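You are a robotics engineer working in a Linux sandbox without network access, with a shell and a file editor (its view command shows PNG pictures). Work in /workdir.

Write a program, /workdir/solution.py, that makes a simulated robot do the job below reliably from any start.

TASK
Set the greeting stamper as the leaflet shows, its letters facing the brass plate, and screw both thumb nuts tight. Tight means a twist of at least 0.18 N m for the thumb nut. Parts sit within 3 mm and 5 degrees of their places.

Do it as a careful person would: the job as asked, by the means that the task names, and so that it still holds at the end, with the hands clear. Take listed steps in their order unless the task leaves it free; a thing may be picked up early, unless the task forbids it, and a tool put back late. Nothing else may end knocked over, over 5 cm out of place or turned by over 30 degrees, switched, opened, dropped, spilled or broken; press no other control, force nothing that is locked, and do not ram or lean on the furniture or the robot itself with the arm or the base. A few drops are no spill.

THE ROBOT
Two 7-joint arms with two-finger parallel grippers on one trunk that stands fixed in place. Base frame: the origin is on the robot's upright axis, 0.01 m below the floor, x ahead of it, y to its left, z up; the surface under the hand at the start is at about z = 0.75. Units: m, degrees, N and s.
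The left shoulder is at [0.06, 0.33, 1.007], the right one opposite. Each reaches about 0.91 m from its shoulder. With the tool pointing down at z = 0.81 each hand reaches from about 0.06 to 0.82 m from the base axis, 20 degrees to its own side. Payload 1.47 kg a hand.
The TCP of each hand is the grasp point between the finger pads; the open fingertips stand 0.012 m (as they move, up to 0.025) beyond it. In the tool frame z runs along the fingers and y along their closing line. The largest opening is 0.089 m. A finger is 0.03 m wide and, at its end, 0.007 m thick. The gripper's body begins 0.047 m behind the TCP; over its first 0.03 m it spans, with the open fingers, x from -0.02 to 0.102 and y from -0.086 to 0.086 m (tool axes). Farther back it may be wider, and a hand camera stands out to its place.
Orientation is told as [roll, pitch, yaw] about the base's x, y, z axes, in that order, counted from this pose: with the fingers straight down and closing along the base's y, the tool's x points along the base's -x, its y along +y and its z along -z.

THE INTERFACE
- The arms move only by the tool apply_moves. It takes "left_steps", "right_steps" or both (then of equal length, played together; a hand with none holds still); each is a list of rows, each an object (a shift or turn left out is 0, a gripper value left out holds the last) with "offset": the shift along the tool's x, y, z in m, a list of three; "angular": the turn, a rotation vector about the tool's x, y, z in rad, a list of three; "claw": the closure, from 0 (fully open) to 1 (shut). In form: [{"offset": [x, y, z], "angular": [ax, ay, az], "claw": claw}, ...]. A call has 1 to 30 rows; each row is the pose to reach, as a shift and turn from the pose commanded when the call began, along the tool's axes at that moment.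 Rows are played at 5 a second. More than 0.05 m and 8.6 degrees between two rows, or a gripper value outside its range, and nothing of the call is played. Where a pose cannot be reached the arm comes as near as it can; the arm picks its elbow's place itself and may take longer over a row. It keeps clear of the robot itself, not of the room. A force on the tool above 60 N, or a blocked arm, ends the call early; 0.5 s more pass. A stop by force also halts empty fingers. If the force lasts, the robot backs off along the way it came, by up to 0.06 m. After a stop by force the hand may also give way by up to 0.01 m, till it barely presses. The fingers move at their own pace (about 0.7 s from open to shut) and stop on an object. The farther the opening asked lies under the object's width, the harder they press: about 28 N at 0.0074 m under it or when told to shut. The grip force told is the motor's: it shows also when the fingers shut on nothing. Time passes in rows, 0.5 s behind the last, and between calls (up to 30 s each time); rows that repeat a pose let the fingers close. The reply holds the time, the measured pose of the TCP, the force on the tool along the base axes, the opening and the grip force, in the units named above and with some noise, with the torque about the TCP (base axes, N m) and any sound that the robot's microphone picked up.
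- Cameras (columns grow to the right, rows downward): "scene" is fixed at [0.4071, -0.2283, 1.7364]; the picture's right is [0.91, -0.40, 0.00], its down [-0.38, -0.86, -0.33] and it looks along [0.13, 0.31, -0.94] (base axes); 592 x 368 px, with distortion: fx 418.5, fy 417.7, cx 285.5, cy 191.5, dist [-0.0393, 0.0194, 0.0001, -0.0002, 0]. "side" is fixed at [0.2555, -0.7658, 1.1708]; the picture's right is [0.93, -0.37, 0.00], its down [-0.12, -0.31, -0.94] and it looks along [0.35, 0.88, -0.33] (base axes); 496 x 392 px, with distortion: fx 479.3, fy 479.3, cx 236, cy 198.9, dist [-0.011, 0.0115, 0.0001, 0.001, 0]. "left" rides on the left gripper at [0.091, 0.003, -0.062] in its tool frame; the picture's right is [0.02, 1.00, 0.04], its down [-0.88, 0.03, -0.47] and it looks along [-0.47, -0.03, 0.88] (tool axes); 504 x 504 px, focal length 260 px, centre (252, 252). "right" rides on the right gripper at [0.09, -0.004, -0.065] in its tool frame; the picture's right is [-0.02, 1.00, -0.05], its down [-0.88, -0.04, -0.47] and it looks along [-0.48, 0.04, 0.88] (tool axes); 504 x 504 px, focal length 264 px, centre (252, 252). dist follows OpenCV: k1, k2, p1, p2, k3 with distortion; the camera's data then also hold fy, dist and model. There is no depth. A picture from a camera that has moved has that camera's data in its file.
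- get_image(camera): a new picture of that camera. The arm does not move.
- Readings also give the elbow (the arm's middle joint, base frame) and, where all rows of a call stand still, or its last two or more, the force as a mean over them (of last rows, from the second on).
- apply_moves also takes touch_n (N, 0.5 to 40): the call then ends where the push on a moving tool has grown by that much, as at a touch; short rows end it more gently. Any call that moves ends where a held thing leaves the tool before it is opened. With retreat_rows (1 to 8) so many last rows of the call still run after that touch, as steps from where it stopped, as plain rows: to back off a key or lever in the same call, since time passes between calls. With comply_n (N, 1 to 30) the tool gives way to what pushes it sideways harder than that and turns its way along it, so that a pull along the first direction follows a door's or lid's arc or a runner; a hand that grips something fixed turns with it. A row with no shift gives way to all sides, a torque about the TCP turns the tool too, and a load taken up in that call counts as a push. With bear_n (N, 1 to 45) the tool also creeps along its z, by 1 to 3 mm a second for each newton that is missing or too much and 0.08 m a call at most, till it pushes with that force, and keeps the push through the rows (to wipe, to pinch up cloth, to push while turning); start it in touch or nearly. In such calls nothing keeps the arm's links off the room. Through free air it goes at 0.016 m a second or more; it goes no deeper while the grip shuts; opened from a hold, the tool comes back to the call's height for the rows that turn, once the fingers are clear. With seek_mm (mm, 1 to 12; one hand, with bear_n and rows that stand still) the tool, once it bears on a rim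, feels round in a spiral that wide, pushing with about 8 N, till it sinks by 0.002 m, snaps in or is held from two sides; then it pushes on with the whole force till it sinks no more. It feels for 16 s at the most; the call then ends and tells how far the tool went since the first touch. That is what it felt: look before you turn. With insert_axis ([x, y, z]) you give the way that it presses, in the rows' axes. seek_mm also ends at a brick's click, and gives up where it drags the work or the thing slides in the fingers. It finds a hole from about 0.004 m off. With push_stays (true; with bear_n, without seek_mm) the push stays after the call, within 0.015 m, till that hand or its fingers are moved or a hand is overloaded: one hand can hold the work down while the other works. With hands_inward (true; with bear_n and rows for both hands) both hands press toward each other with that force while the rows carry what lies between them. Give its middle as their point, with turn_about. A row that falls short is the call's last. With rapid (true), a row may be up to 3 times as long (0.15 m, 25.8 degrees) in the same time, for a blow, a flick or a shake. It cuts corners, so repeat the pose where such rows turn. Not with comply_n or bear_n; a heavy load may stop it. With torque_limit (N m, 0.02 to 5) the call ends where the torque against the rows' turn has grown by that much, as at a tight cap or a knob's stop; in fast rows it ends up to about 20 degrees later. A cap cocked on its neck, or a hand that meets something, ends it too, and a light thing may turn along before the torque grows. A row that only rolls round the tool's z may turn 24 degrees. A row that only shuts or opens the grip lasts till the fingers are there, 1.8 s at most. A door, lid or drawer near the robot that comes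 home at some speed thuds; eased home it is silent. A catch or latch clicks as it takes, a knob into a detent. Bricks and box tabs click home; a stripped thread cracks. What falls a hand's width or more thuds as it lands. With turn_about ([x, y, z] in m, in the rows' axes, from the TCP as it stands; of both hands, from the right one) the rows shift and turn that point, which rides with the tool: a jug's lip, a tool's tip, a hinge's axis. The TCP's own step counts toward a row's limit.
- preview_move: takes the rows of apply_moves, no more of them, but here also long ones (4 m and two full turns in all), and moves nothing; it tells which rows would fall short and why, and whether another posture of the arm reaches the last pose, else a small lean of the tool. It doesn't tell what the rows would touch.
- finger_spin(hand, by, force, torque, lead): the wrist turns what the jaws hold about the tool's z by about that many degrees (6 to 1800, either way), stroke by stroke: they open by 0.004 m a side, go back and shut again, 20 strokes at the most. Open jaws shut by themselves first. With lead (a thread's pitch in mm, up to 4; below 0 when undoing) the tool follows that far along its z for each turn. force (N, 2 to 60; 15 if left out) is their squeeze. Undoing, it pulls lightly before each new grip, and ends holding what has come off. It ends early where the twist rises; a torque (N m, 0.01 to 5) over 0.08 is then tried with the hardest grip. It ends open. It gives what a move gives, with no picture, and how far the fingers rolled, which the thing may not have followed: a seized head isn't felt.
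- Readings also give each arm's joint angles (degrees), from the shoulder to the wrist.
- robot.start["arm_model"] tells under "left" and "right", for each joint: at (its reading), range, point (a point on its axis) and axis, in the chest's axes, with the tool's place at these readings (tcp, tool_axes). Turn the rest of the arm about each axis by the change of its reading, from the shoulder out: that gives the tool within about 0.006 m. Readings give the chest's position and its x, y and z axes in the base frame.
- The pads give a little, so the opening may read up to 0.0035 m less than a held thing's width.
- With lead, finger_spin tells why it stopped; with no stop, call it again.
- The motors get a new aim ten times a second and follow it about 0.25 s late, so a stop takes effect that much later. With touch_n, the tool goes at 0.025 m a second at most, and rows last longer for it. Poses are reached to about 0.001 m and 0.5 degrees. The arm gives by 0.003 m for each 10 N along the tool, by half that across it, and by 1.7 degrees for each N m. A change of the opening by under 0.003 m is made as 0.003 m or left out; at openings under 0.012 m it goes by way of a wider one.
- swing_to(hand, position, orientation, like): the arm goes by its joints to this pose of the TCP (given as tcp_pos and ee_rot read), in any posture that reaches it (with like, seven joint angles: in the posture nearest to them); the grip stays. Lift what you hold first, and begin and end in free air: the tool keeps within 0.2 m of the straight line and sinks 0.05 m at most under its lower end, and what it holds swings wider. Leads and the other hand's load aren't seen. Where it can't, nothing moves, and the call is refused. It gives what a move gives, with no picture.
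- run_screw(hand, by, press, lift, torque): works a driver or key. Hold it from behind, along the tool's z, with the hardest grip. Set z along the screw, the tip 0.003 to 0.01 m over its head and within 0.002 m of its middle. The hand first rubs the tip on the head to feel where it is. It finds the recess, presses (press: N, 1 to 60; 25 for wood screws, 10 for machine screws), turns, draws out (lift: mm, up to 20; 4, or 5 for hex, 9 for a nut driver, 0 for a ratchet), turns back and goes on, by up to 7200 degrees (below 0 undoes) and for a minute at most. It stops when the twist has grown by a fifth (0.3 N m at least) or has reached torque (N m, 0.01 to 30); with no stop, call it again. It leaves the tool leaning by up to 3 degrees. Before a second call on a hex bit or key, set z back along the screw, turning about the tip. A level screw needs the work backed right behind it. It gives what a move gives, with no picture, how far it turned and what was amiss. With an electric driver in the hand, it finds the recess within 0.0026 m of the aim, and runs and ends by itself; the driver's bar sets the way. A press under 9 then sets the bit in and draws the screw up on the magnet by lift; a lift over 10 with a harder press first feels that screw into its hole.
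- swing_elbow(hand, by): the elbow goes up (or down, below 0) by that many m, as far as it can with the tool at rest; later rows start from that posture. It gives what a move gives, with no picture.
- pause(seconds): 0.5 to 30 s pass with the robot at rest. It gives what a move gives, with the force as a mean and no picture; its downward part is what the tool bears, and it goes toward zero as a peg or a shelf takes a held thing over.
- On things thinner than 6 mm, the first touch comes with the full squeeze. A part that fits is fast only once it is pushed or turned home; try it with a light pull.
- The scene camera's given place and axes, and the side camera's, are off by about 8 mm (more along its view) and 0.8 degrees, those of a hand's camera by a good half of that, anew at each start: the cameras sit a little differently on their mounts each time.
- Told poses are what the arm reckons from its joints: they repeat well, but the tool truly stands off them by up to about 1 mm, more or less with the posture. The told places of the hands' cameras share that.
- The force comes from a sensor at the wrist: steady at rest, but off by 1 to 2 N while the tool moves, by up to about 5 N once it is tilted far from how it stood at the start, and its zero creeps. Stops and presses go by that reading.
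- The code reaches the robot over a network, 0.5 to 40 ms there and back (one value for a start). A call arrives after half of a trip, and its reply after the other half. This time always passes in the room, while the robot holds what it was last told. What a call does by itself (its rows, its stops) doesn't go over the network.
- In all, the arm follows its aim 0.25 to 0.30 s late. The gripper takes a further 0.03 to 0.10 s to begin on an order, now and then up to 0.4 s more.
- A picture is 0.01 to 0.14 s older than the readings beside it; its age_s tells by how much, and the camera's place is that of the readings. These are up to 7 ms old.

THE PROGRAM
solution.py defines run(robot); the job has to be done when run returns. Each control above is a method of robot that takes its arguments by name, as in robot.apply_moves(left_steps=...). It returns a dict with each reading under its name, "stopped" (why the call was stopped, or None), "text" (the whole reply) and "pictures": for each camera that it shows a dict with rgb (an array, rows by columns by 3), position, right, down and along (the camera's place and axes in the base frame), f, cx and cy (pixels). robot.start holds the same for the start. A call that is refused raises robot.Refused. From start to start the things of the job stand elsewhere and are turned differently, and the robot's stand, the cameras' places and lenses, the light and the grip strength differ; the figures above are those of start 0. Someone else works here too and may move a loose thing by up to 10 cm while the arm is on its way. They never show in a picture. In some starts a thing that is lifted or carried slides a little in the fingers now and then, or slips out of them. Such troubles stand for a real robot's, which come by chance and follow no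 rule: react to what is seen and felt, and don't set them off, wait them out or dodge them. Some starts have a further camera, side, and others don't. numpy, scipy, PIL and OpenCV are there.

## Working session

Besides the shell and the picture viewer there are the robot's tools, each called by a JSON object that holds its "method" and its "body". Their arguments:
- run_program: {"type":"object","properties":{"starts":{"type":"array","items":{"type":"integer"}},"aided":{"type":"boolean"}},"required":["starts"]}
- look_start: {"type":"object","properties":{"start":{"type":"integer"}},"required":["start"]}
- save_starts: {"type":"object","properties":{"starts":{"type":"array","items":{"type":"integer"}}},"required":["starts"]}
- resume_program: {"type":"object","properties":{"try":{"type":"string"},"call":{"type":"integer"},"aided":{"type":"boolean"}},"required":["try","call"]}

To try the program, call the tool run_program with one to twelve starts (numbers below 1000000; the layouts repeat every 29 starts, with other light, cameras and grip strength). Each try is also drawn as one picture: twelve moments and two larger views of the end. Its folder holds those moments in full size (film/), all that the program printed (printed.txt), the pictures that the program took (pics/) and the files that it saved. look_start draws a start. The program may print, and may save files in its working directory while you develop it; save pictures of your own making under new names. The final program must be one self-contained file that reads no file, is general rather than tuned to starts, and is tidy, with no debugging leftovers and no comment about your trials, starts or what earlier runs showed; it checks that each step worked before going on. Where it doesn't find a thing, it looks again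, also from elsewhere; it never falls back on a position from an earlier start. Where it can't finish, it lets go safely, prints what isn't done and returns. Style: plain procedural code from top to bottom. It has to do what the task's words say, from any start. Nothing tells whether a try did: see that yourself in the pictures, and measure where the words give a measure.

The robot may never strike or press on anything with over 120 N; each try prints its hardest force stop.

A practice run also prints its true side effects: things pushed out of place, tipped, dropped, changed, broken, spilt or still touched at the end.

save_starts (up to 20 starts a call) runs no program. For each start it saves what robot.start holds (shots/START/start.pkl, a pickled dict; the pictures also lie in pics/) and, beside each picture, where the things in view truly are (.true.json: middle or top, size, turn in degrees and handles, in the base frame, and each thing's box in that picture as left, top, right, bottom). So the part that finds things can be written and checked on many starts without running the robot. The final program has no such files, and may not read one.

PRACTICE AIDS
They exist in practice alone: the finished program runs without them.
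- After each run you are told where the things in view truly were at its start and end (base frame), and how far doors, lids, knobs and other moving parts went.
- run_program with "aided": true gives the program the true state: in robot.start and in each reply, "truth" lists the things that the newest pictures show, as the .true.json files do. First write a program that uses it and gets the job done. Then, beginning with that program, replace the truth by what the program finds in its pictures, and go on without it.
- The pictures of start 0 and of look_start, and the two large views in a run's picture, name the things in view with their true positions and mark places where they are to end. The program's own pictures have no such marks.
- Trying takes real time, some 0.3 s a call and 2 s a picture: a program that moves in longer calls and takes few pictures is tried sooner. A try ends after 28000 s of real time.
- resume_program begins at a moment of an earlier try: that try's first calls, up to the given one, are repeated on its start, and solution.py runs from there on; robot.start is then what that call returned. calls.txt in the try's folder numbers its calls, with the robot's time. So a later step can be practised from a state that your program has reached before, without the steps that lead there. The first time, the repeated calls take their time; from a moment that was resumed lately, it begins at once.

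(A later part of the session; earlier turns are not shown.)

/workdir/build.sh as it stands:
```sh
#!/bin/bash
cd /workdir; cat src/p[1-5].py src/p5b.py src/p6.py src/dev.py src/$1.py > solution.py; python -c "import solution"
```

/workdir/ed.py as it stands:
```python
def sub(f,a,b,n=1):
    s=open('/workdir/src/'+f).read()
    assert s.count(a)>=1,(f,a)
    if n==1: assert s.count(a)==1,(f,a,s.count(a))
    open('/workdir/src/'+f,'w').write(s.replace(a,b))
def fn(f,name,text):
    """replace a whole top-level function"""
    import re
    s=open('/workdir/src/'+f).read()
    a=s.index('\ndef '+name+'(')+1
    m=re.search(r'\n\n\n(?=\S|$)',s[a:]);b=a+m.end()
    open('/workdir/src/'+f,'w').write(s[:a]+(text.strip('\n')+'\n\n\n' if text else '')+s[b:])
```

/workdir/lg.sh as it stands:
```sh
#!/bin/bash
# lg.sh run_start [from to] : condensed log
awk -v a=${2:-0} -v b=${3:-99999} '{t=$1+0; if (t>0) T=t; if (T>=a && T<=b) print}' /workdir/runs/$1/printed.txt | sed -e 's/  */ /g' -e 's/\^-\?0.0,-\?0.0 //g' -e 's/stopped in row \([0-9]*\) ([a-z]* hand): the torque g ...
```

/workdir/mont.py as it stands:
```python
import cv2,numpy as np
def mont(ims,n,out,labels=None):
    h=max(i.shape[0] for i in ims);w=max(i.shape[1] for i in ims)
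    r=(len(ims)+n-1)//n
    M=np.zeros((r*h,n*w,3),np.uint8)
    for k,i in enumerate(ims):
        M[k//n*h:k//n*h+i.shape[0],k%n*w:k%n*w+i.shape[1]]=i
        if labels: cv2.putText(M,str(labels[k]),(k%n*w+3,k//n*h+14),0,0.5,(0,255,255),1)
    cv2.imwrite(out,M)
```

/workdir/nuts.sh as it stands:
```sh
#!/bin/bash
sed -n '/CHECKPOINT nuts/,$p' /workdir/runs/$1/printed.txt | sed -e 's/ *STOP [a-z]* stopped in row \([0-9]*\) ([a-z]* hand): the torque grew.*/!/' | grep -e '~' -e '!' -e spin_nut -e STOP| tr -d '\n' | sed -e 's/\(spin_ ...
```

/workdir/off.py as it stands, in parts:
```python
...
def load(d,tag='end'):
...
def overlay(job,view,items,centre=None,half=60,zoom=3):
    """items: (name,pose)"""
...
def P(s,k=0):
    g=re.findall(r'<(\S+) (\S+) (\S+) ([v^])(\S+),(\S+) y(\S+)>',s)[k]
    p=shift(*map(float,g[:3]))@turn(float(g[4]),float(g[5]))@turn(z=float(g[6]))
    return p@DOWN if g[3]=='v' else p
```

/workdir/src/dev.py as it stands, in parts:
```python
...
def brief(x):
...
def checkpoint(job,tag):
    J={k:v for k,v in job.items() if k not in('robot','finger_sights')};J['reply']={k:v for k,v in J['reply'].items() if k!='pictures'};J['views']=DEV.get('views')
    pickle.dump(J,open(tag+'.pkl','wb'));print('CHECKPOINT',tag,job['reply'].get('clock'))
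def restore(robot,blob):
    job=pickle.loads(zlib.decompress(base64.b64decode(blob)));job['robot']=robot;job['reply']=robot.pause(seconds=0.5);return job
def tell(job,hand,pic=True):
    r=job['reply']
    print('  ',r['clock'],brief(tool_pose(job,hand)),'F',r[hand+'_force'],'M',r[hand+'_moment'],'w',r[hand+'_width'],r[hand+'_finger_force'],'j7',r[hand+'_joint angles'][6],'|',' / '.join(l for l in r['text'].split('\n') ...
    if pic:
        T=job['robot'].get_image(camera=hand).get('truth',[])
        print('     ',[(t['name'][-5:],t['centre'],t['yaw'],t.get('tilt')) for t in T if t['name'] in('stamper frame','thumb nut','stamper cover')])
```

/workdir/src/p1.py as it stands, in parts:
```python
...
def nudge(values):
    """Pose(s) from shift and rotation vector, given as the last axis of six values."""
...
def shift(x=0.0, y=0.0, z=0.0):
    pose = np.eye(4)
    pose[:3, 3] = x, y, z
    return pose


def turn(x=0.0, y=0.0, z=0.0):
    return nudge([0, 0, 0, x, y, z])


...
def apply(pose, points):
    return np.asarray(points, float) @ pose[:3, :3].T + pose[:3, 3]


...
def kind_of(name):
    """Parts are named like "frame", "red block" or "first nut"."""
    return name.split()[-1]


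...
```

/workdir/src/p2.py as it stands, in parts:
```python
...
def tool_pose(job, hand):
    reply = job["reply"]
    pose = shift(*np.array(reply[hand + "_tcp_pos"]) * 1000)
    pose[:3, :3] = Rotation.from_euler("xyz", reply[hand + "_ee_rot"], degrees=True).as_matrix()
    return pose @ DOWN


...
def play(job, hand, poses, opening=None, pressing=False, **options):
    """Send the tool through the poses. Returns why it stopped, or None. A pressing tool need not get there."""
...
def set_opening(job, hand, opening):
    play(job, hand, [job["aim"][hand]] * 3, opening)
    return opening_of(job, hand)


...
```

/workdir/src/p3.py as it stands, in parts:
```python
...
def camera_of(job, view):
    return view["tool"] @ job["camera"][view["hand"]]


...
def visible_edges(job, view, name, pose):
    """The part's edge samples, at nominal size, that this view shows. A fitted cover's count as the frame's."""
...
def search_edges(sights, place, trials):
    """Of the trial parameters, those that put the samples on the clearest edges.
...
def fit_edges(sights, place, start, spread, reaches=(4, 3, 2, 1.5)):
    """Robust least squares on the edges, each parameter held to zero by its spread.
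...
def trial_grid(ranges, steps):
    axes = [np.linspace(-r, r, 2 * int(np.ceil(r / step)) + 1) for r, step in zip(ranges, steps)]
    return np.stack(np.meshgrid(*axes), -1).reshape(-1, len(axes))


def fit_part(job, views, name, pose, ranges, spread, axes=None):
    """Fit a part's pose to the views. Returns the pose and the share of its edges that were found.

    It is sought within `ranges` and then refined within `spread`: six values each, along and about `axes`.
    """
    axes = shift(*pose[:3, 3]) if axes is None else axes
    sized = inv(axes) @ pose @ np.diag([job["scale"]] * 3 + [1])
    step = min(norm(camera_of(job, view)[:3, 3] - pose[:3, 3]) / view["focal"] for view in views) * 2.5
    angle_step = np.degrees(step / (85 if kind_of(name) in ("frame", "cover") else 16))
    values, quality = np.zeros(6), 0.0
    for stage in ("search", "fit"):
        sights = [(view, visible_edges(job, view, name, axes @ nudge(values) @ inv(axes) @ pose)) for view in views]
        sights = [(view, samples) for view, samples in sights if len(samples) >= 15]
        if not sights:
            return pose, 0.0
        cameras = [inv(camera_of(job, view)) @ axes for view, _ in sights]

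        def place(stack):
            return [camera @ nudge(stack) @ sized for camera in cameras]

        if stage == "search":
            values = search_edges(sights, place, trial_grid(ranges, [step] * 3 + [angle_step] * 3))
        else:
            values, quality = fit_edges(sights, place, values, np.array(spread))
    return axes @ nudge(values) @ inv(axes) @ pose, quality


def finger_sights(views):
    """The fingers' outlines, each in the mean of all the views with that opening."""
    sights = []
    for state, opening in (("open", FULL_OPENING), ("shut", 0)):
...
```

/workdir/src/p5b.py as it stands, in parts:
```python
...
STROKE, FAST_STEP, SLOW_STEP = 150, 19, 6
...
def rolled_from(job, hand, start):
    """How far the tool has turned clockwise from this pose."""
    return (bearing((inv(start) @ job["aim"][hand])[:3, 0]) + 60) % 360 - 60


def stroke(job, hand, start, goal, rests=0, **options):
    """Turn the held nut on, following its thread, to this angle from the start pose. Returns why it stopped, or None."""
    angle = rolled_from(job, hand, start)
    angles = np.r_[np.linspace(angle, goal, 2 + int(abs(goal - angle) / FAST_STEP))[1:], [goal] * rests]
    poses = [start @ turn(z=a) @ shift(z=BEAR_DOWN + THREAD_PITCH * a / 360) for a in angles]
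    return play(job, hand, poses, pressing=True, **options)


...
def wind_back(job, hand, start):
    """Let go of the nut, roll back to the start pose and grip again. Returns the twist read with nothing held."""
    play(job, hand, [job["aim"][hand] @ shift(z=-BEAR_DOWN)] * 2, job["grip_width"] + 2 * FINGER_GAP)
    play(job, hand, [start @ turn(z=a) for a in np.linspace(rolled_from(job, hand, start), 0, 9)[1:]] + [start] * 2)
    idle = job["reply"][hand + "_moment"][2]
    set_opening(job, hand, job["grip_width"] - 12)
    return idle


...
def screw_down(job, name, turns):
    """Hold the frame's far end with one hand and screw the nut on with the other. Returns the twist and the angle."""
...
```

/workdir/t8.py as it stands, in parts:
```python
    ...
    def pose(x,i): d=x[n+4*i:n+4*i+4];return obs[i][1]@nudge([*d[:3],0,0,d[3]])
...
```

```bash
cd /workdir && W=150 ./lg.sh 023_start1 $(grep 'CHECKPOINT first' runs/023_start1/printed.txt | awk '{print int($3)}') | head -52
```

```text
 634 fit_part (view71) frame -> (<664.9 3.1 751.8 y-85.0> 0.83) 
 634 fit_part (view71) second nut -> (<657.9 82.9 799.8 ^0.1,-0.1 y-35.0> 0.75) 
 634 is_seated second nut <-80.1 0.0 48.9 y0.0> -> True 
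 634 fit_in second nut -> True [5s] 
CHECKPOINT first 634.2
 634 is_seated first nut <80.1 0.0 48.9 y0.0> -> False 
 634 choose_grip first nut -> (right <0.0 0.0 28.9 v-0.0,0.0 y90.0> 26.70) [2s] 
 649 fit_part (view72) first nut -> (<661.9 -194.9 751.3 y0.0> 0.91) 
 655 creep right <661.9 -194.9 780.3 v-0.0,-0.0 y90.0> -> 0.33 <662.0 -194.6 780.1 v-0.2,-0.1 y90.1>[-0.1, 0.0, 0.1]
 656 pick right first nut -> True (first nut <0.3 -0.2 28.7 v-0.0,0.0 y90.0>) w26.5
 663 fit_part (view73) first nut -> (<672.1 -77.4 823.0 ^0.2,0.1 y125.0> 0.87) 
 663 fit_part (view73) first nut -> (<671.7 -77.7 822.6 ^0.1,0.2 y125.0> 0.81) 
 663 check_hold -> True <0.0 -0.1 28.7 v0.0,0.0 y90.0> w26.5
 663 fit_part (view73) frame -> (<664.5 2.6 751.4 y-84.9> 0.89) 
 666 fit_part (view74) first nut -> (<672.2 -77.1 807.7 ^0.2,0.1 y125.0> 0.89) 
 666 fit_part (view74) first nut -> (<671.8 -77.3 807.3 ^0.2,0.0 y125.0> 0.84) 
 666 check_hold -> True <0.0 -0.1 28.7 v0.0,0.0 y90.0> w26.5
 666 fit_part (view74) frame -> (<664.4 7.7 751.7 y-84.9> 0.71) 
 671 creep right <671.5 -72.1 827.7 v-0.0,0.0 y-144.9> -> 3.88 <672.4 -72.1 831.5 v-0.0,-0.1 y-145.0>[-1.1, -0.5, 4.5]
 671 insert right -> True 
 691 fit_part (view75) frame -> (<664.3 3.0 751.4 y-85.0> 0.88) 
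 691 fit_part (view75) first nut -> (<671.2 -76.1 799.0 ^-0.2,-0.2 y-25.0> 0.24) 
 691 is_seated first nut <80.1 0.0 48.9 y0.0> -> False 
 704 fit_part (view76) frame -> (<664.6 3.1 751.4 y-85.0> 0.83) 
 704 confirm_frame -> True 
 714 fit_part (view77) first nut -> (<673.0 -72.3 751.8 ^-0.0,-0.2 y-24.9> 0.00) 
 714 fit_part (view77) first nut -> (<673.0 -72.3 767.8 ^-0.0,-0.2 y-24.9> 0.00) 
 714 fit_part (view77) first nut -> (<680.7 -68.9 784.5 ^-0.0,-0.2 y-24.9> 0.30) 
 714 fit_part (view77) first nut -> (<675.5 -69.1 795.3 ^-0.0,-0.2 y-24.9> 0.43) 
 714 fit_part (view77) first nut -> (<673.0 -66.2 800.7 ^-0.0,-0.2 y-24.9> 0.43) 
 719 fit_part (view77 view78) first nut -> (<673.0 -72.3 751.8 ^-0.0,-0.2 y-24.9> 0.00) 
 719 fit_part (view77 view78) first nut -> (<673.0 -72.3 767.8 ^-0.0,-0.2 y-24.9> 0.00) 
 719 fit_part (view77 view78) first nut -> (<673.7 -67.4 786.4 ^-0.0,-0.2 y-24.9> 0.27) 
 719 fit_part (view77 view78) first nut -> (<674.0 -63.9 795.3 ^-0.0,-0.2 y-24.9> 0.26) 
 719 fit_part (view77 view78) first nut -> (<673.8 -67.2 799.2 ^-0.0,-0.2 y-24.9> 0.39) 
 725 fit_part (view77 view78 view79) first nut -> (<673.0 -72.3 751.8 ^-0.0,-0.2 y-24.9> 0.00) 
 725 fit_part (view77 view78 view79) first nut -> (<673.0 -72.3 767.8 ^-0.0,-0.2 y-24.9> 0.00) 
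 725 fit_part (view77 view78 view79) first nut -> (<672.8 -67.9 785.1 ^-0.0,-0.2 y-24.9> 0.26) 
 725 fit_part (view77 view78 view79) first nut -> (<673.9 -63.9 795.3 ^-0.0,-0.2 y-24.9> 0.29) 
 725 fit_part (view77 view78 view79) first nut -> (<673.9 -67.2 799.3 ^-0.0,-0.2 y-24.9> 0.35) 
 725 examine first nut <673.0 -72.3 802.3 ^-0.0,-0.2 y-24.9> -> False <673.0 -72.3 802.3 ^-0.0,-0.2 y-24.9>
 731 fit_part (view81) first nut -> (<678.0 -46.0 751.8 y0.0> 0.00) 
 731 fit_part (view81) first nut -> (<678.0 -46.0 767.8 y0.0> 0.00) 
 731 fit_part (view81) first nut -> (<682.2 -54.6 784.2 y-0.0> 0.43) 
 731 fit_part (view81) first nut -> (<686.2 -41.8 795.2 y0.0> 0.14) 
 731 fit_part (view81) first nut -> (<684.3 -47.7 800.8 y-0.0> 0.17) 
 738 fit_part (view81 view82) first nut -> (<678.0 -46.0 751.8 y0.0> 0.00) 
 738 fit_part (view81 view82) first nut -> (<678.0 -46.0 767.8 y0.0> 0.00) 
 738 fit_part (view81 view82) first nut -> (<681.8 -55.3 785.0 y-0.0> 0.28) 
 738 fit_part (view81 view82) first nut -> (<672.2 -38.6 794.5 y0.0> 0.13) 
 738 fit_part (view81 view82) first nut -> (<675.2 -48.9 800.9 y-0.0> 0.13) 
 738 examine first nut <678.0 -46.0 751.8 y0.0> -> False <673.0 -72.3 802.3 ^-0.0,-0.2 y-24.9>
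```

```bash
cd /workdir && W=150 ./lg.sh 023_start15 $(grep 'CHECKPOINT first' runs/023_start15/printed.txt | awk '{print int($3)}') | grep -v ' 0.00) $' | head -44 | tail -40
```

```text
CHECKPOINT first 846.8
 847 is_seated first nut <-74.4 0.0 45.4 y0.0> -> False 
 847 choose_grip first nut -> (right <0.0 0.0 28.7 v-0.0,0.0 y-15.0> 24.80) 
 852 fit_part (view95) first nut -> (<709.1 -79.2 737.2 y0.0> 0.77) 
 858 creep right <709.1 -79.2 765.9 v-0.0,0.0 y-15.0> -> 0.69 <708.5 -79.2 765.6 v0.1,-0.0 y-15.1>[-0.2, -0.4, 0.0]
 860 pick right first nut -> True (first nut <-0.5 -0.1 28.5 v-0.0,0.0 y-15.0>) w24.4
 867 fit_part (view96) first nut -> (<602.6 -39.1 807.5 ^0.1,0.1 y-125.7> 0.99) 
 867 fit_part (view96) first nut -> (<602.5 -39.2 807.4 ^0.0,0.2 y-125.7> 0.99) 
 867 check_hold -> True <-0.7 -0.0 28.5 v0.0,0.0 y-15.0> w24.4
 867 fit_part (view96) frame -> (<596.3 -112.7 737.7 y-95.6> 0.67) 
 870 fit_part (view97) first nut -> (<603.8 -38.3 790.1 ^0.0,0.1 y-125.7> 0.99) 
 870 fit_part (view97) first nut -> (<603.9 -38.3 790.2 ^-0.0,0.2 y-125.7> 0.99) 
 870 check_hold -> True <-0.7 0.0 28.5 v0.0,-0.0 y-15.0> w24.4
 870 fit_part (view97) frame -> (<598.1 -112.7 737.5 y-97.6> 0.43) 
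 876 fit_part (view98) frame -> (<595.9 -112.3 737.7 y-95.8> 0.85) 
 876 confirm_frame -> True 
 882 fit_part (view99) first nut -> (<602.8 -37.5 790.4 ^0.0,0.2 y-125.6> 0.99) 
 882 fit_part (view99) first nut -> (<602.9 -37.5 790.5 ^0.0,0.2 y-125.6> 0.99) 
 882 check_hold -> True <-0.7 0.0 28.5 v0.0,-0.0 y-15.0> w24.4
 882 fit_part (view99) frame -> (<598.0 -112.8 737.5 y-97.6> 0.47) 
 887 creep right <608.3 -38.6 809.9 v-0.0,-0.0 y-142.6> -> 3.51 <608.6 -38.2 813.4 v0.0,0.1 y-142.5>[-2.0, -1.0, 5.0]
 887 insert right -> True 
 906 fit_part (view100) frame -> (<595.6 -112.1 737.3 y-95.6> 0.86) 
 906 fit_part (view100) first nut -> (<602.8 -38.0 782.1 ^-0.0,-0.1 y84.4> 0.27) 
 906 is_seated first nut <-74.4 0.0 45.4 y0.0> -> False 
 909 fit_part (view101) frame -> (<595.7 -111.9 737.3 y-95.6> 0.90) 
 909 confirm_frame -> True 
 912 fit_part (view102) first nut -> (<606.3 -32.3 767.6 ^-0.1,-0.2 y82.3> 0.47) 
 912 fit_part (view102) first nut -> (<600.2 -30.4 777.4 ^-0.1,-0.2 y82.3> 0.33) 
 912 fit_part (view102) first nut -> (<603.7 -30.9 782.8 ^-0.1,-0.2 y82.3> 0.31) 
 917 fit_part (view102 view103) first nut -> (<608.3 -47.2 752.2 ^-0.1,-0.2 y82.3> 0.46) 
 917 fit_part (view102 view103) first nut -> (<606.4 -32.5 767.5 ^-0.1,-0.2 y82.3> 0.33) 
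 917 fit_part (view102 view103) first nut -> (<607.5 -29.8 777.2 ^-0.1,-0.2 y82.3> 0.28) 
 917 fit_part (view102 view103) first nut -> (<614.4 -41.9 783.8 ^-0.1,-0.2 y82.3> 0.21) 
 922 fit_part (view102 view103 view104) first nut -> (<605.4 -35.7 767.0 ^-0.1,-0.2 y82.3> 0.22) 
 922 fit_part (view102 view103 view104) first nut -> (<604.0 -45.9 777.9 ^-0.1,-0.2 y82.3> 0.18) 
 922 fit_part (view102 view103 view104) first nut -> (<603.9 -48.0 782.3 ^-0.1,-0.2 y82.3> 0.18) 
 922 examine first nut <610.7 -39.1 785.1 ^-0.1,-0.2 y82.3> -> False <610.7 -39.1 785.1 ^-0.1,-0.2 y82.3>
 928 fit_part (view106) first nut -> (<634.4 -35.7 737.5 y-0.0> 0.51) 
 934 fit_part (view106 view107) first nut -> (<637.6 -36.5 736.9 y0.0> 0.38) 
```

```bash
cd /workdir && for s in 12 26 1 27 15 22; do echo == $s; grep -e 'STOP' -e SOUND -e 'pick.*False' -e 'examine.*False' -e 'check_hold -> False' -e 'is_seated.*False' runs/023_start$s/printed.txt | grep -v -e 'torque grew' -e 'examine first nut' -e is_seated | sed -e 's/  */ /g' | cut -c1-140; done; grep 'examine.*nut' runs/023_start26/printed.txt | head -3
```

```text
== 12
== 26
 430 pick left blue block -> False None w88.7
 STOP right stopped in row 15 (right hand): the held thing left the tool; the commanded pose is now the measured one <586.8 109.2 831.6 v14.
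== 1
 186 examine cover <762.0 68.0 750.7 ^-0.0,0.0 y100.0> -> False <762.0 68.0 750.7 ^-0.0,0.0 y100.0>
== 27
 134 examine second nut <716.0 -262.0 752.5 ^-0.0,0.0 y0.0> -> False <716.0 -262.0 752.5 ^-0.0,0.0 y0.0>
 STOP left stopped in row 2 (left hand): the held thing left the tool; the commanded pose is now the measured one <642.2 172.4 807.2 v-0.1,-
 STOP left stopped in row 11 (left hand): the held thing left the tool; the commanded pose is now the measured one <709.1 119.7 851.9 v-0.0,
== 15
 153 examine purple block <510.6 -221.7 737.0 ^-0.0,0.0 y0.0> -> False <510.6 -221.7 737.0 ^-0.0,0.0 y0.0>
 STOP right stopped in row 12 (right hand): the held thing left the tool; the commanded pose is now the measured one <535.7 -39.4 827.4 v0.0
 SOUND thud
 264 examine red block <502.2 -129.9 827.1 ^72.0,-54.2 y53.1> -> False <502.2 -129.9 827.1 ^72.0,-54.2 y53.1>
 STOP right stopped in row 18 (right hand): the held thing left the tool; the commanded pose is now the measured one <598.4 -97.3 848.7 v-0.
 SOUND thud
 796 examine cover <521.7 -116.4 733.8 ^0.4,-0.4 y89.9> -> False <521.7 -116.4 733.8 ^0.4,-0.4 y89.9>
== 22
 143  examine first nut <836.0 -132.0 740.1 ^-0.0,0.0 y0.0> -> False  <836.0 -132.0 740.1 ^-0.0,0.0 y0.0>
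 156  examine first nut <814.0 -180.0 741.0 ^-0.0,0.0 y0.0> -> True  <815.6 -181.4 740.6 ^0.0,0.0 y-0.0>
 181  examine second nut <758.0 -26.0 740.1 ^-0.0,0.0 y0.0> -> True  <761.8 -23.8 740.4 ^-0.0,0.0 y0.0>
```

```bash
cd /workdir && cat > t11.py <<'E'
from off import *
ims=[]
for r,n,F,nut in [('023_start15',97,'<596.3 -112.7 737.7 ^0,0 y-95.6>','<603.8 -38.3 790.1 ^0.0,0.1 y-125.7>'),('023_start1',74,'<664.5 2.6 751.4 ^0,0 y-84.9>','<672.2 -77.1 807.7 ^0.2,0.1 y125.0>')]:
    job,V=load('runs/'+r,'first');put(job,'frame',P(F));job['parts']['first nut']=P(nut)
    p,q=fit_part(job,[V[n]],'frame',P(F),[0]*6,(10,10,1,0,0,10));print(brief(p),q,len(visible_edges(job,V[n],'frame',p)))
    ims.append(overlay(job,V[n],[('frame',P(F))],centre=apply(camera_of(job,V[n]),(0,0,100)),half=250,zoom=1.4))
mont(ims,2,'v/a.png',['']*8)
E
python t11.py
```

```text
<596.3 -112.4 737.6 ^-0.0,-0.0 y-95.8> 0.5838509316770186 156
<664.8 2.7 751.7 ^-0.0,-0.0 y-84.9> 0.8461538461538461 91
```

View /workdir/v/a.png

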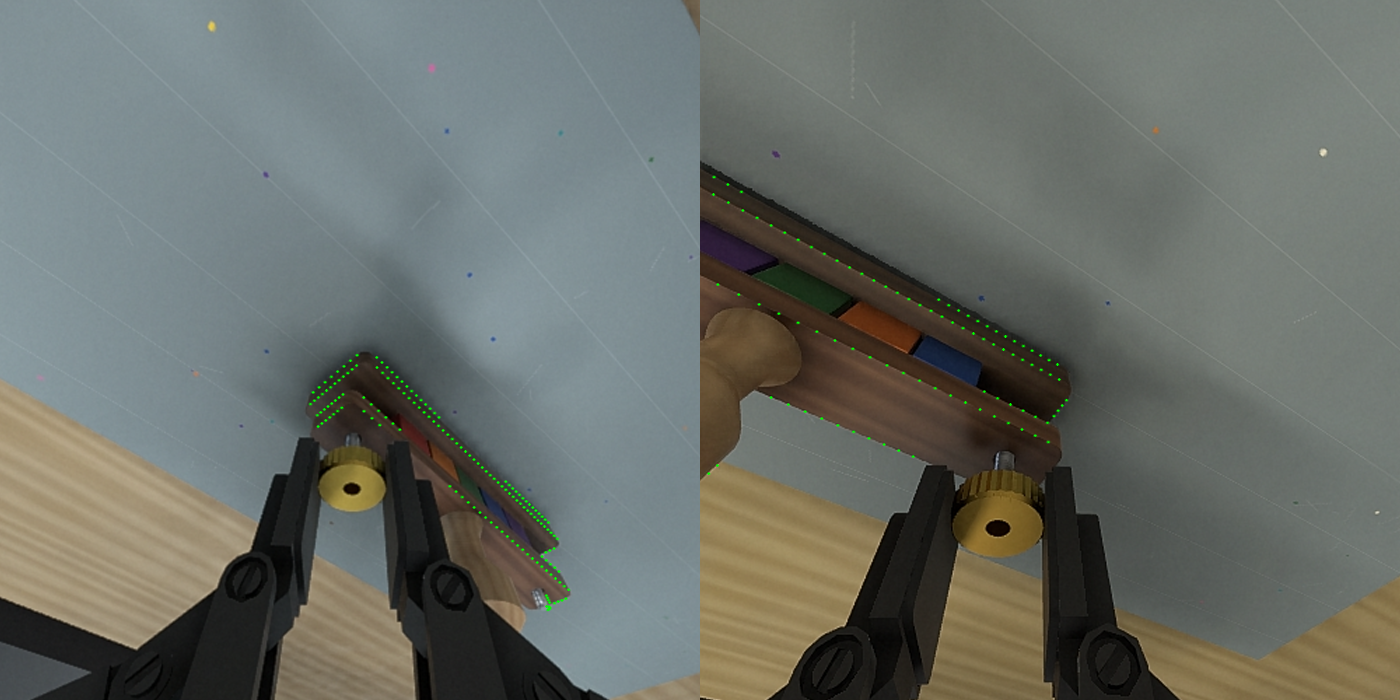

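```bash
cd /workdir
for s in 12 22 27; do echo == $s; ./nuts.sh 023_start$s | sed -e 's/[0-9]*:\(-\?\)\./\1/g' | cut -c1-900; done; grep -h 'finger_force' runs/023_start12/calls.txt | head -2; tail -5 runs/023_start12/calls.txt | cut -c1-300
python - <<'E'
import pickle
for s in (12,22,27):
    j=pickle.load(open(f'/workdir/runs/023_start{s}/end.pkl','rb'));print(s,j['scale'],{k:round(v[2,3]/j['scale'],2) for k,v in j['fitted'].items() if 'nut' in k})
E
grep -e 'is_seated.*nut.*True' -B1 -e 'creep.*nut' runs/023_start12/printed.txt | sed -e 's/  */ /g' | cut -c1-120; grep -e 'pick.*nut' -B1 runs/023_start12/printed.txt | sed -e 's/  */ /g' | cut -c1-140 | tail -14
```

```text
== 12
02 03 00 01 01 01 01 02 02 00 00 00  964  spin_nut left first nut 4.79 -> (.01 1724.35)
  -02 -02 -03 -02 00 -03 -01 00 -02 -02 -02 -03 -01 -01 -01!01!05!06 08 08 00 08 10 09 -01 06!13 08 09 11 11 11 12 12 11 09 11 14 09 10 10 15 10 07 08 14 07 12 16 10 08 08 10 09 09 17 13 12 16 14 13 06 08 13 12 10 14 16 11 06 14 17 10 10 07 15 16 04 16(6) 11 08 10 12 11 07 15 05 -01!12 14 07 07 20 12 -01 12 14 14 01 07 15 09 19 15 12 11 17 13 13 20 17 14 06 16 16 15 11 18 1316  spin_nut right second nut 8.21 -> (.18 2942.45)
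  03!03!06!-02!11!16 14 -01 24 01 09 08 07 14 06 13 15 09 10 19 11 15 04 17 15 12 08 24 22 16 10 12 14 -03 11!16 07 14 13 07 09 03 10 06 10 21 16 14 08 08 21 14 05 18 06 01 00!15 09 14 09 11 07 08 06 17 20 05 20 23 12 00 16 22 06 14 12 12 -01!12!24 18 02 22 1528  spin_nut left first nut 3.62 -> (.19 916.40)
  !18 04 09 14 15 15 14 24 23 17 11 23 20 14 20 31 11 09 17 22 07 06 20 21 15 13 -05!23 17 09 25 22 12 12 24 23 16 19 27 19 07 15 22 16 1644  spin_nut right second nut 3.00 -> (.23 275.50)
  !13 09 06 13 21 12 05 01!10 19 09 02 15 13 15 09 06 22 00 02!22 09 24 14 07 10 11 11 02 11 15 13 -01 15 13 00 09 10 18 12 10 09 09 04 -03!09!16 16 07 06 11 14 06 09 14 09 09 16 21 07 07 09 16 11 14 24 15 02 -02 21 Not done: a move was refused (row 1 steps farther than a row can; nothing moved). In place: red block, purple block, green block, blue block, orange block, cover, second nut, first nut.
== 22
05 05 04 05 06 05 05 04 06 06 03 06  955  spin_nut right first nut 4.73 -> (.02 1701.67)
  02 05 1027  spin_nut right first nut .68 -> (.01 243.87)
  02 02 03 02 01(6) 02 02 03 02 03 02 02(6) 02 03 02!10!19 20 17 12 13 16 20 15 18 14 12 12 22 12 21 20 20 19 11 23 19 19 17 21 17 12 14 23 15 18 20 24 22 21 14 23(5) 18 11 20 16 08 15 19 13 16 13 20 1302  spin_nut left second nut 8.88 -> (.21 2624.09)
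  06!05!09 08 07 07 09 08 06 08 10 08 05!09 09 08 10 11 08 12 06 11 15 10 13 10 08 09 14 13 12 08 11 22 25 17 14 08 10 23 16 02 23 23 15 11 28 23 15 09 28 28 23 1452  spin_nut right first nut 3.87 -> (.25 54.61)
  !25 21 16 02 27 16 16 13 28 18 12 23 26 19 09 23 29 11 01 28 04 21 16 28 16 16 21 12 21 27 23 21 32 1559  spin_nut left second nut 3.00 -> (.25 199.50)
  !05!03!16 23 26 29 1622  spin_nut right first nut 3.00 -> (.25 64.18)
  !21 24 18 06 22 14 15 23 31 19 19 17 24 20 28 37 1700  spin_nut left second nut 3.00 -> (.28 99.71)
  !22 25 29 1758  spin_nut right first nut 3.00 -> (.25 22.20)
  
== 27
03 03 03 03 02 03 03 02 03 00 1177  spin_nut left first nut 4.04 -> (.01 1455.56)
  -01 00 -01 -02 00 -01 -01 -03 -03 -03 -02!03!13(5) 13(5) 12 10 15 12 10 19 21 19 17 10 08 11 13 15 11 10 23 10 15 07 18 06 13 25 16 09 22 19 15 13 13 17 16 17 14 17 10 04 14 18 19 15 22 14 1404  spin_nut right second nut 6.94 -> (.21 2062.58)
  05!03 05!16 32 29 30 1488  spin_nut left first nut 3.99 -> (.27 40.07)
  !14 21 33 25 1548  spin_nut right second nut 3.00 -> (.28 25.05)
  
1111 1824.4 s apply_moves
1112 1826.0 s apply_moves
1113 1827.3 s apply_moves
1114 1828.2 s apply_moves
1115 1831.2 s apply_moves
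12 1.0208256886962896 {'second nut': np.float64(42.1), 'first nut': np.float64(42.1)}
22 1.0594156500583274 {'first nut': np.float64(41.34), 'second nut': np.float64(41.53)}
27 0.936995932107693 {'first nut': np.float64(42.17), 'second nut': np.float64(41.69)}
 704 fit_part (view75) second nut -> (<639.9 -9.7 798.0 ^-0.0,0.1 y-109.0> 0.79) 
 704 is_seated second nut <-79.6 0.0 48.6 ^-0.0,0.0 y0.0> -> True 
--
 797 fit_part (view82) first nut -> (<692.4 141.1 798.7 ^0.0,0.0 y-101.0> 0.81) 
 797 is_seated first nut <79.6 0.0 48.6 ^-0.0,0.0 y0.0> -> True 
--
 991 fit_part (view87) first nut -> (<598.5 79.3 793.5 ^0.0,0.0 y90.0> 0.73) 
 991 is_seated first nut <79.6 0.0 43.8 ^-0.0,0.0 y0.0> -> True 
 864 creep left <599.1 79.3 828.3 v-0.0,0.0 y-65.1> -> 0.42 <598.9 79.4 828.0 v-0.2,0.1 y-65.1>[-0.5, 0.4, 0.2]
 865 pick left first nut -> True (first nut <-0.1 0.1 29.7 v-0.0,0.0 y-155.3>) w26.4
--
1017 creep right <598.6 -81.2 827.8 v0.0,0.0 y-145.0> -> 0.62 <598.7 -81.3 828.4 v-0.0,0.0 y-145.1>[-0.3, 0.0, -0.7]
1019 pick right second nut -> True (second nut <-0.2 -0.0 30.7 v-0.0,0.0 y124.8>) w26.4
--
1365 creep left <598.2 79.2 823.0 v-0.0,0.0 y-65.1> -> 0.59 <597.9 78.9 822.6 v0.2,-0.0 y-65.2>[-0.5, 0.2, -0.3]
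1366 pick left first nut -> True (first nut <-0.1 -0.1 29.4 v-0.0,0.0 y-155.2>) w26.4
--
1573 creep right <597.9 -80.9 822.3 v0.0,0.0 y-145.0> -> 1.11 <598.9 -80.4 822.3 v-0.1,0.0 y-145.1>[-0.4, -0.1, -0.8]
1574 pick right second nut -> True (second nut <-1.1 -0.0 30.1 v-0.0,0.0 y125.0>) w26.4
--
1694 creep left <597.6 79.0 822.2 v0.0,0.0 y-65.1> -> 0.24 <597.6 79.0 822.4 v0.0,0.2 y-65.0>[0.0, 0.9, -0.1]
1695 pick left first nut -> True (first nut <-0.2 0.1 30.2 v-0.0,0.0 y-155.1>) w26.4
```

```bash
cd /workdir && python - <<'E'
from ed import *
fn('p3.py','fit_part','''
def fit_part(job, views, name, pose, ranges, spread, axes=None):
    """Fit a part's pose to the views. Returns the pose and the share of its edges that were found.

    It is sought within `ranges` and refined within `spread`: six values each, along and about `axes`.
    What the search finds counts only if it fits clearly better than the pose as given.
    """
    axes = shift(*pose[:3, 3]) if axes is None else axes
    sized = inv(axes) @ pose @ np.diag([job["scale"]] * 3 + [1])

    def sighted(values):
        sights = [(view, visible_edges(job, view, name, axes @ nudge(values) @ inv(axes) @ pose)) for view in views]
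        sights = [(view, samples) for view, samples in sights if len(samples) >= 15]
        cameras = [inv(camera_of(job, view)) @ axes for view, _ in sights]
        return sights, lambda stack: [camera @ nudge(stack) @ sized for camera in cameras]

    def refined(values):
        sights, place = sighted(values)
        return fit_edges(sights, place, values, np.array(spread)) if sights else (values, 0.0)

    values, quality = refined(np.zeros(6))
    sights, place = sighted(np.zeros(6))
    if sights and any(ranges):
        step = min(norm(camera_of(job, view)[:3, 3] - pose[:3, 3]) / view["focal"] for view in views) * 2.5
        angle_step = np.degrees(step / (85 if kind_of(name) in ("frame", "cover") else 16))
        found, found_quality = refined(search_edges(sights, place, trial_grid(ranges, [step] * 3 + [angle_step] * 3)))
        if found_quality > quality + 0.03:
            values, quality = found, found_quality
    return axes @ nudge(values) @ inv(axes) @ pose, quality
''')
sub('p5b.py','''    angles = np.r_[np.linspace(angle, goal, 2 + int(abs(goal - angle) / FAST_STEP))[1:], [goal] * rests]''','''    angles = np.r_[np.linspace(angle, goal, 2 + int(abs(goal - angle) / FAST_STEP)), [goal] * rests]''')
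sub('p5b.py','np.linspace(rolled_from(job, hand, start), 0, 9)[1:]]','np.linspace(rolled_from(job, hand, start), 0, 9)]')
E
cat mkres.py; cat > src/x3.py <<'E'
def yaw(job,hand):
    T=job['robot'].get_image(camera=hand).get('truth',[]);p=tool_pose(job,hand)[:3,3]/1000
    T=[t for t in T if t['name']=='thumb nut' and abs(t['centre'][1]-p[1])<.02]
    return (T[0]['yaw'],T[0]['centre'][2]) if T else None
def say(job,hand,start,tag,n=4):
    r=job['reply'];m=[r[hand+'_moment'][2]]
    for _ in range(n): job['reply']=job['robot'].pause(seconds=0.5);m.append(job['reply'][hand+'_moment'][2])
    print('#',tag,'a%.0f'%rolled_from(job,hand,start),m,'F',job['reply'][hand+'_force'],'g',r[hand+'_finger_force'],'w',r[hand+'_width'],'z%.1f'%tool_pose(job,hand)[2,3],yaw(job,hand))
def spin_nut(job,hand,name,turns):
    start=job['aim'][hand]
    say(job,hand,start,'grip')
    for a in (6,12,18,30): stroke(job,hand,start,a);say(job,hand,start,'slow')
    for lim in (.2,.3,.4):
        wind_back(job,hand,start);say(job,hand,start,'regrip',2)
        r=stroke(job,hand,start,150,torque_limit=lim);say(job,hand,start,'fast %.1f %s'%(lim,bool(r)))
    wind_back(job,hand,start);set_opening(job,hand,38);start=shift(z=-2.5)@start;play(job,hand,[start]*2);set_opening(job,hand,0)
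    say(job,hand,start,'deep grip')
    for a in (6,12,18,30): stroke(job,hand,start,a);say(job,hand,start,'slow')
    wind_back(job,hand,start)
    job['reply']=r=job['robot'].finger_spin(hand=hand,by=200,force=60,torque=0.3);job['aim'][hand]=tool_pose(job,hand)
    tell(job,hand,False);print('#',yaw(job,hand))
    return 0,0
def run(robot):
    job=restore(robot,BLOB)
    try:
        screw_down(job,'first nut',3)
    finally: checkpoint(job,'end')
E
python mkres.py runs/023_start12/end.pkl x3; tail -1 runs/023_start12/calls.txt
```

```text
import sys,zlib,base64,os,pickle
J=pickle.load(open(sys.argv[1],'rb'));J.pop('views',None)
blob=base64.b64encode(zlib.compress(pickle.dumps(J))).decode()
os.system('./build.sh '+sys.argv[2]);open('solution.py','a').write('\nBLOB=%r\n'%blob)
1115 1831.2 s apply_moves
```

{"method": "resume_program", "body": {"try": "023_start12", "call": 1115, "aided": true}}

```text
start 12: the program ran to its end; ended at 1987 s after 131 calls; force stops 0; side effects: none; picture: runs/024_start12/film.png
truly, at the start (base frame, m): stamper frame middle [0.664, 0.066, 0.774], turned 71.0 degrees; red type block middle [0.544, -0.186, 0.764], turned 32.0 degrees; purple type block middle [0.506, 0.216, 0.757], turned -109.0 degrees; green type block middle [0.768, 0.205, 0.764], turned -92.0 degrees; blue type block middle [0.51, 0.045, 0.757], turned -76.0 degrees; orange type block middle [0.568, -0.256, 0.764], turned 90.0 degrees; stamper cover middle [0.765, -0.042, 0.777], turned -41.0 degrees; thumb nut middle [0.656, -0.159, 0.755], turned 89.0 degrees; thumb nut middle [0.647, -0.259, 0.755], turned -166.0 degrees; stamper parts board middle [0.692, -0.005, 0.746], turned -90.0 degrees
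truly, at the end (base frame, m): stamper frame middle [0.599, -0.002, 0.774], turned 89.0 degrees; red type block middle [0.598, -0.051, 0.766], turned 89.0 degrees; purple type block middle [0.598, -0.026, 0.766], turned 89.0 degrees; green type block middle [0.598, -0.002, 0.766], turned 89.0 degrees; blue type block middle [0.599, 0.023, 0.766], turned 89.0 degrees; orange type block middle [0.599, 0.048, 0.766], turned 89.0 degrees; stamper cover middle [0.599, -0.002, 0.81], turned -91.0 degrees; thumb nut middle [0.6, 0.079, 0.798], turned 1.0 degrees; thumb nut middle [0.598, -0.082, 0.798], turned -92.0 degrees; stamper parts board middle [0.692, -0.005, 0.746], turned -90.0 degrees; painted t-shirt middle [0.645, 0.565, 0.774], its own corners (two of the hem, then the upper outer ends) [[0.724, 0.57, 0.744], [0.652, 0.561, 0.744], [0.596, 0.663, 0.744], [0.701, 0.489, 0.744]], the middle of its top edge [0.561, 0.587, 0.748], 20% lying open; stamper leaflet middle [0.96, -0.003, 0.875], turned -90.0 degrees
8)  
1859   creep left <599.1 78.8 822.3 v0.0,-0.0 y-65.1> -> 0.33  <599.1 78.8 822.6 v-0.2,0.0 y-65.1>[-0.7, 0.9, -0.2]
1861  pick left first nut -> True  (first nut <0.1 0.1 30.1 v-0.0,0.0 y-154.7>) w26.9
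# grip a0 [-0.05, 0.05, -0.11, -0.03, -0.04] F [-0.5, 0.8, 0.0] g 28.3 w 0.0269 z822.5 (4.0, 0.798)
# slow a6 [0.09, -0.1, -0.02, -0.03, 0.02] F [0.5, -0.1, 2.9] g 27.5 w 0.0264 z822.1 (4.0, 0.798)
# slow a12 [0.12, 0.16, 0.12, -0.02, -0.06] F [0.2, 1.2, 2.7] g 27.9 w 0.0264 z821.9 (4.0, 0.798)
# slow a18 [0.25, 0.15, 0.01, 0.0, 0.07] F [0.0, 1.1, 3.0] g 27.3 w 0.0264 z821.7 (4.0, 0.798)
# slow a30 [0.17, 0.02, 0.05, -0.05, -0.04] F [-0.4, 1.2, 2.7] g 27.4 w 0.0264 z821.4 (4.0, 0.798)
# regrip a0 [0.07, -0.11, 0.07] F [-0.5, 0.3, -0.1] g 28.0 w 0.0269 z822.6 (4.0, 0.798)
   STOP left stopped in row 4 (left hand): the torque grew by the amount asked; the commanded pose is now the measured one <599.1 78.8 820.4 v-0.0,0.0 y144.9> <598.7 78.8 821.9 v0.0,-0.1 y-79.1> [12.4, 33.9, 15.1, 96.0, -10.8, 51.4, 132.7]
# fast 0.2 True a14 [-0.22, -0.15, -0.02, -0.07, -0.11] F [-0.7, 3.1, -0.4] g 27.8 w 0.0264 z821.8 (18.0, 0.798)
# regrip a-0 [-0.08, 0.11, 0.01] F [0.2, 1.6, 0.2] g 28.4 w 0.0264 z822.5 (18.0, 0.798)
   STOP left stopped in row 3 (left hand): the torque grew by the amount asked; the commanded pose is now the measured one <599.1 78.8 820.4 v-0.0,0.0 y144.9> <598.9 77.8 821.9 v0.0,-0.2 y-87.1> [10.6, 34.3, 17.4, 95.8, -12.5, 51.7, 125.8]
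# fast 0.3 True a22 [-0.12, -0.05, 0.03, 0.01, -0.02] F [-0.6, -0.4, 0.0] g 28.1 w 0.0264 z822.0 (17.0, 0.798)
# regrip a0 [0.06, 0.05, 0.05] F [-1.0, -0.6, -0.4] g 28.2 w 0.0264 z822.7 (17.0, 0.798)
# fast 0.4 False a150 [0.14, 0.09, -0.01, -0.08, -0.04] F [-0.6, 0.3, -0.1] g 27.4 w 0.0264 z821.0 (2.0, 0.798)
# deep grip a-0 [-0.01, 0.08, 0.07, -0.07, -0.11] F [-0.2, 0.7, -0.1] g 27.5 w 0.0269 z820.0 (2.0, 0.798)
# slow a6 [0.08, 0.07, -0.14, 0.01, -0.12] F [-0.2, 1.5, 2.5] g 27.9 w 0.0264 z819.7 (3.0, 0.798)
# slow a12 [0.16, -0.01, -0.08, -0.04, -0.06] F [-0.4, 0.8, 2.6] g 27.9 w 0.026 z819.4 (2.0, 0.798)
# slow a18 [0.19, 0.06, -0.01, 0.04, 0.02] F [0.5, 1.2, 2.3] g 28.5 w 0.0264 z819.1 (2.0, 0.798)
# slow a30 [0.14, 0.07, 0.07, 0.06, 0.03] F [-0.3, 1.1, -0.2] g 27.3 w 0.0264 z818.7 (2.0, 0.798)
   1971.5 <600.2 78.8 819.9 v0.4,-0.4 y94.4> F [-0.3, 0.4, 0.0] M [-0.02, -0.06, -0.02] w 0.0405 0.1 j7 -46.1 | fingers rolled: 200.0 / strokes: 2
# (1.0, 0.798)
1987 screw_down first nut 3 -> (0 0)  
CHECKPOINT end 1987.1
```

```bash
cd /workdir
python - <<'E'
s=open('/workdir/src/x3.py').read()
a=s.index('def spin_nut');b=s.index('def run')
s=s[:a]+'''def twist(job,hand,start,a,b,step,**o):
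    angles=np.r_[a,a,a,a,np.linspace(a,b,1+int(abs(b-a)/step))]
    return play(job,hand,[start@turn(z=x) for x in angles],14,pressing=True,**o)
def back(job,hand,start,a=0):
    set_opening(job,hand,38)
    play(job,hand,[start@turn(z=x) for x in np.r_[np.linspace(rolled_from(job,hand,start),a,9),a]])
def spin_nut(job,hand,name,turns):
    start=shift(z=-1.5)@job['aim'][hand]
    for rep in range(2):
        for _ in range(2):
            back(job,hand,start,150);twist(job,hand,start,150,0,15);say(job,hand,start,'undo',1)
        if rep==0:
          for k in range(3):
            back(job,hand,start);set_opening(job,hand,14)
            for a in range(0,150,25):
                play(job,hand,[start@turn(z=x) for x in np.linspace(a,a+25,6)],pressing=True);say(job,hand,start,'step',2)
        else:
          for lim in (.06,.1,.14,.18,.22,.26,.26,.3,.3,.34):
            for _ in range(2):
                back(job,hand,start);r=twist(job,hand,start,0,150,6,torque_limit=lim);say(job,hand,start,'lim %.2f %s'%(lim,bool(r)),0)
                if r: break
    return 0,0
_p2=play
play=_play
'''+s[b:]
s=s.replace(''','F',job['reply'][hand+'_force'],'g',r[hand+'_finger_force'],'w',r[hand+'_width'],'z%.1f'%tool_pose(job,hand)[2,3]''','')
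open('/workdir/src/x3.py','w').write(s)
E
python mkres.py runs/023_start12/end.pkl x3
```

```text
(no output)
```

{"method": "resume_program", "body": {"try": "023_start12", "call": 1115, "aided": true}}

```text
start 12: the program ran to its end; ended at 2079 s after 167 calls; force stops 0; side effects: none; picture: runs/025_start12/film.png
truly, at the start (base frame, m): stamper frame middle [0.664, 0.066, 0.774], turned 71.0 degrees; red type block middle [0.544, -0.186, 0.764], turned 32.0 degrees; purple type block middle [0.506, 0.216, 0.757], turned -109.0 degrees; green type block middle [0.768, 0.205, 0.764], turned -92.0 degrees; blue type block middle [0.51, 0.045, 0.757], turned -76.0 degrees; orange type block middle [0.568, -0.256, 0.764], turned 90.0 degrees; stamper cover middle [0.765, -0.042, 0.777], turned -41.0 degrees; thumb nut middle [0.656, -0.159, 0.755], turned 89.0 degrees; thumb nut middle [0.647, -0.259, 0.755], turned -166.0 degrees; stamper parts board middle [0.692, -0.005, 0.746], turned -90.0 degrees
truly, at the end (base frame, m): stamper frame middle [0.599, -0.001, 0.774], turned 89.0 degrees; red type block middle [0.598, -0.051, 0.766], turned 88.0 degrees; purple type block middle [0.598, -0.026, 0.766], turned 89.0 degrees; green type block middle [0.599, -0.001, 0.766], turned 88.0 degrees; blue type block middle [0.6, 0.024, 0.766], turned 89.0 degrees; orange type block middle [0.6, 0.048, 0.766], turned 89.0 degrees; stamper cover middle [0.6, -0.001, 0.81], turned -92.0 degrees; thumb nut middle [0.601, 0.079, 0.798], turned 16.0 degrees; thumb nut middle [0.597, -0.081, 0.798], turned -93.0 degrees; stamper parts board middle [0.692, -0.005, 0.746], turned -90.0 degrees; painted t-shirt middle [0.645, 0.565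, 0.774], its own corners (two of the hem, then the upper outer ends) [[0.724, 0.57, 0.744], [0.652, 0.561, 0.744], [0.596, 0.663, 0.744], [0.701, 0.489, 0.744]], the middle of its top edge [0.561, 0.587, 0.748], 20% lying open; stamper leaflet middle [0.96, -0.003, 0.875], turned -90.0 degrees
1839   fit_part (view1) frame -> (<598.3 -2.4 749.4 ^0.0,0.0 y89.6> 0.78)  
1844   creep right <597.6 -96.1 780.8 v45.0,-0.3 y-90.4> -> 0.63  <597.1 -95.7 780.8 v45.0,-0.1 y-90.5>[1.5, -2.8, -0.3]
1846  pick right frame -> True  (frame <43.6 0.2 88.2 v0.0,-45.0 y180.0>) w47.3
1854   fit_part (view2) first nut -> (<599.3 79.1 792.3 ^0.0,0.0 y89.6> 0.95)  
1859   creep left <599.3 79.1 822.3 v0.0,0.0 y-65.1> -> 0.34  <599.3 78.9 822.0 v0.3,-0.1 y-65.3>[-0.7, 1.0, -0.3]
1861  pick left first nut -> True  (first nut <0.0 0.2 29.9 v-0.0,0.0 y-154.7>) w26.9
# undo a0 [-0.07, -0.03] (148.0, 0.798)
# undo a0 [-0.04, -0.03] (-62.0, 0.799)
# step a25 [0.1, -0.02, 0.01] (-87.0, 0.799)
# step a50 [0.04, -0.04, 0.03] (-112.0, 0.799)
# step a75 [0.08, 0.01, -0.05] (-137.0, 0.799)
# step a100 [0.06, -0.04, 0.02] (-162.0, 0.799)
# step a125 [0.07, 0.01, 0.04] (174.0, 0.799)
# step a150 [0.09, 0.04, 0.02] (149.0, 0.798)
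# step a25 [0.08, 0.01, 0.05] (124.0, 0.798)
# step a50 [0.12, -0.05, 0.06] (100.0, 0.798)
# step a75 [0.14, 0.06, -0.01] (75.0, 0.798)
# step a100 [0.2, 0.08, 0.09] (52.0, 0.798)
# step a125 [0.26, 0.17, 0.08] (29.0, 0.798)
# step a150 [0.22, 0.23, -0.03] (22.0, 0.798)
# step a25 [0.24, 0.15, 0.01] (17.0, 0.798)
# step a50 [0.23, 0.06, 0.12] (16.0, 0.798)
# step a75 [0.22, 0.07, 0.02] (15.0, 0.798)
# step a100 [0.15, 0.12, 0.0] (15.0, 0.798)
# step a125 [0.15, 0.04, 0.01] (14.0, 0.798)
# step a150 [0.14, -0.03, -0.08] (14.0, 0.798)
# undo a0 [-0.02, 0.0] (149.0, 0.798)
# undo a0 [-0.09, 0.02] (-61.0, 0.799)
# lim 0.06 True a0 [-0.04] (-61.0, 0.799)
# lim 0.10 True a5 [-0.04] (-66.0, 0.799)
# lim 0.14 True a71 [-0.05] (-137.0, 0.799)
# lim 0.18 True a119 [-0.06] (104.0, 0.798)
# lim 0.22 True a59 [-0.18] (48.0, 0.798)
# lim 0.26 True a17 [-0.13] (45.0, 0.798)
# lim 0.26 True a19 [-0.18] (43.0, 0.798)
# lim 0.30 True a35 [-0.17] (27.0, 0.798)
# lim 0.30 True a12 [-0.14] (26.0, 0.798)
# lim 0.34 True a115 [-0.02] (16.0, 0.798)
2079 screw_down first nut 3 -> (0 0)  
CHECKPOINT end 2078.9
```

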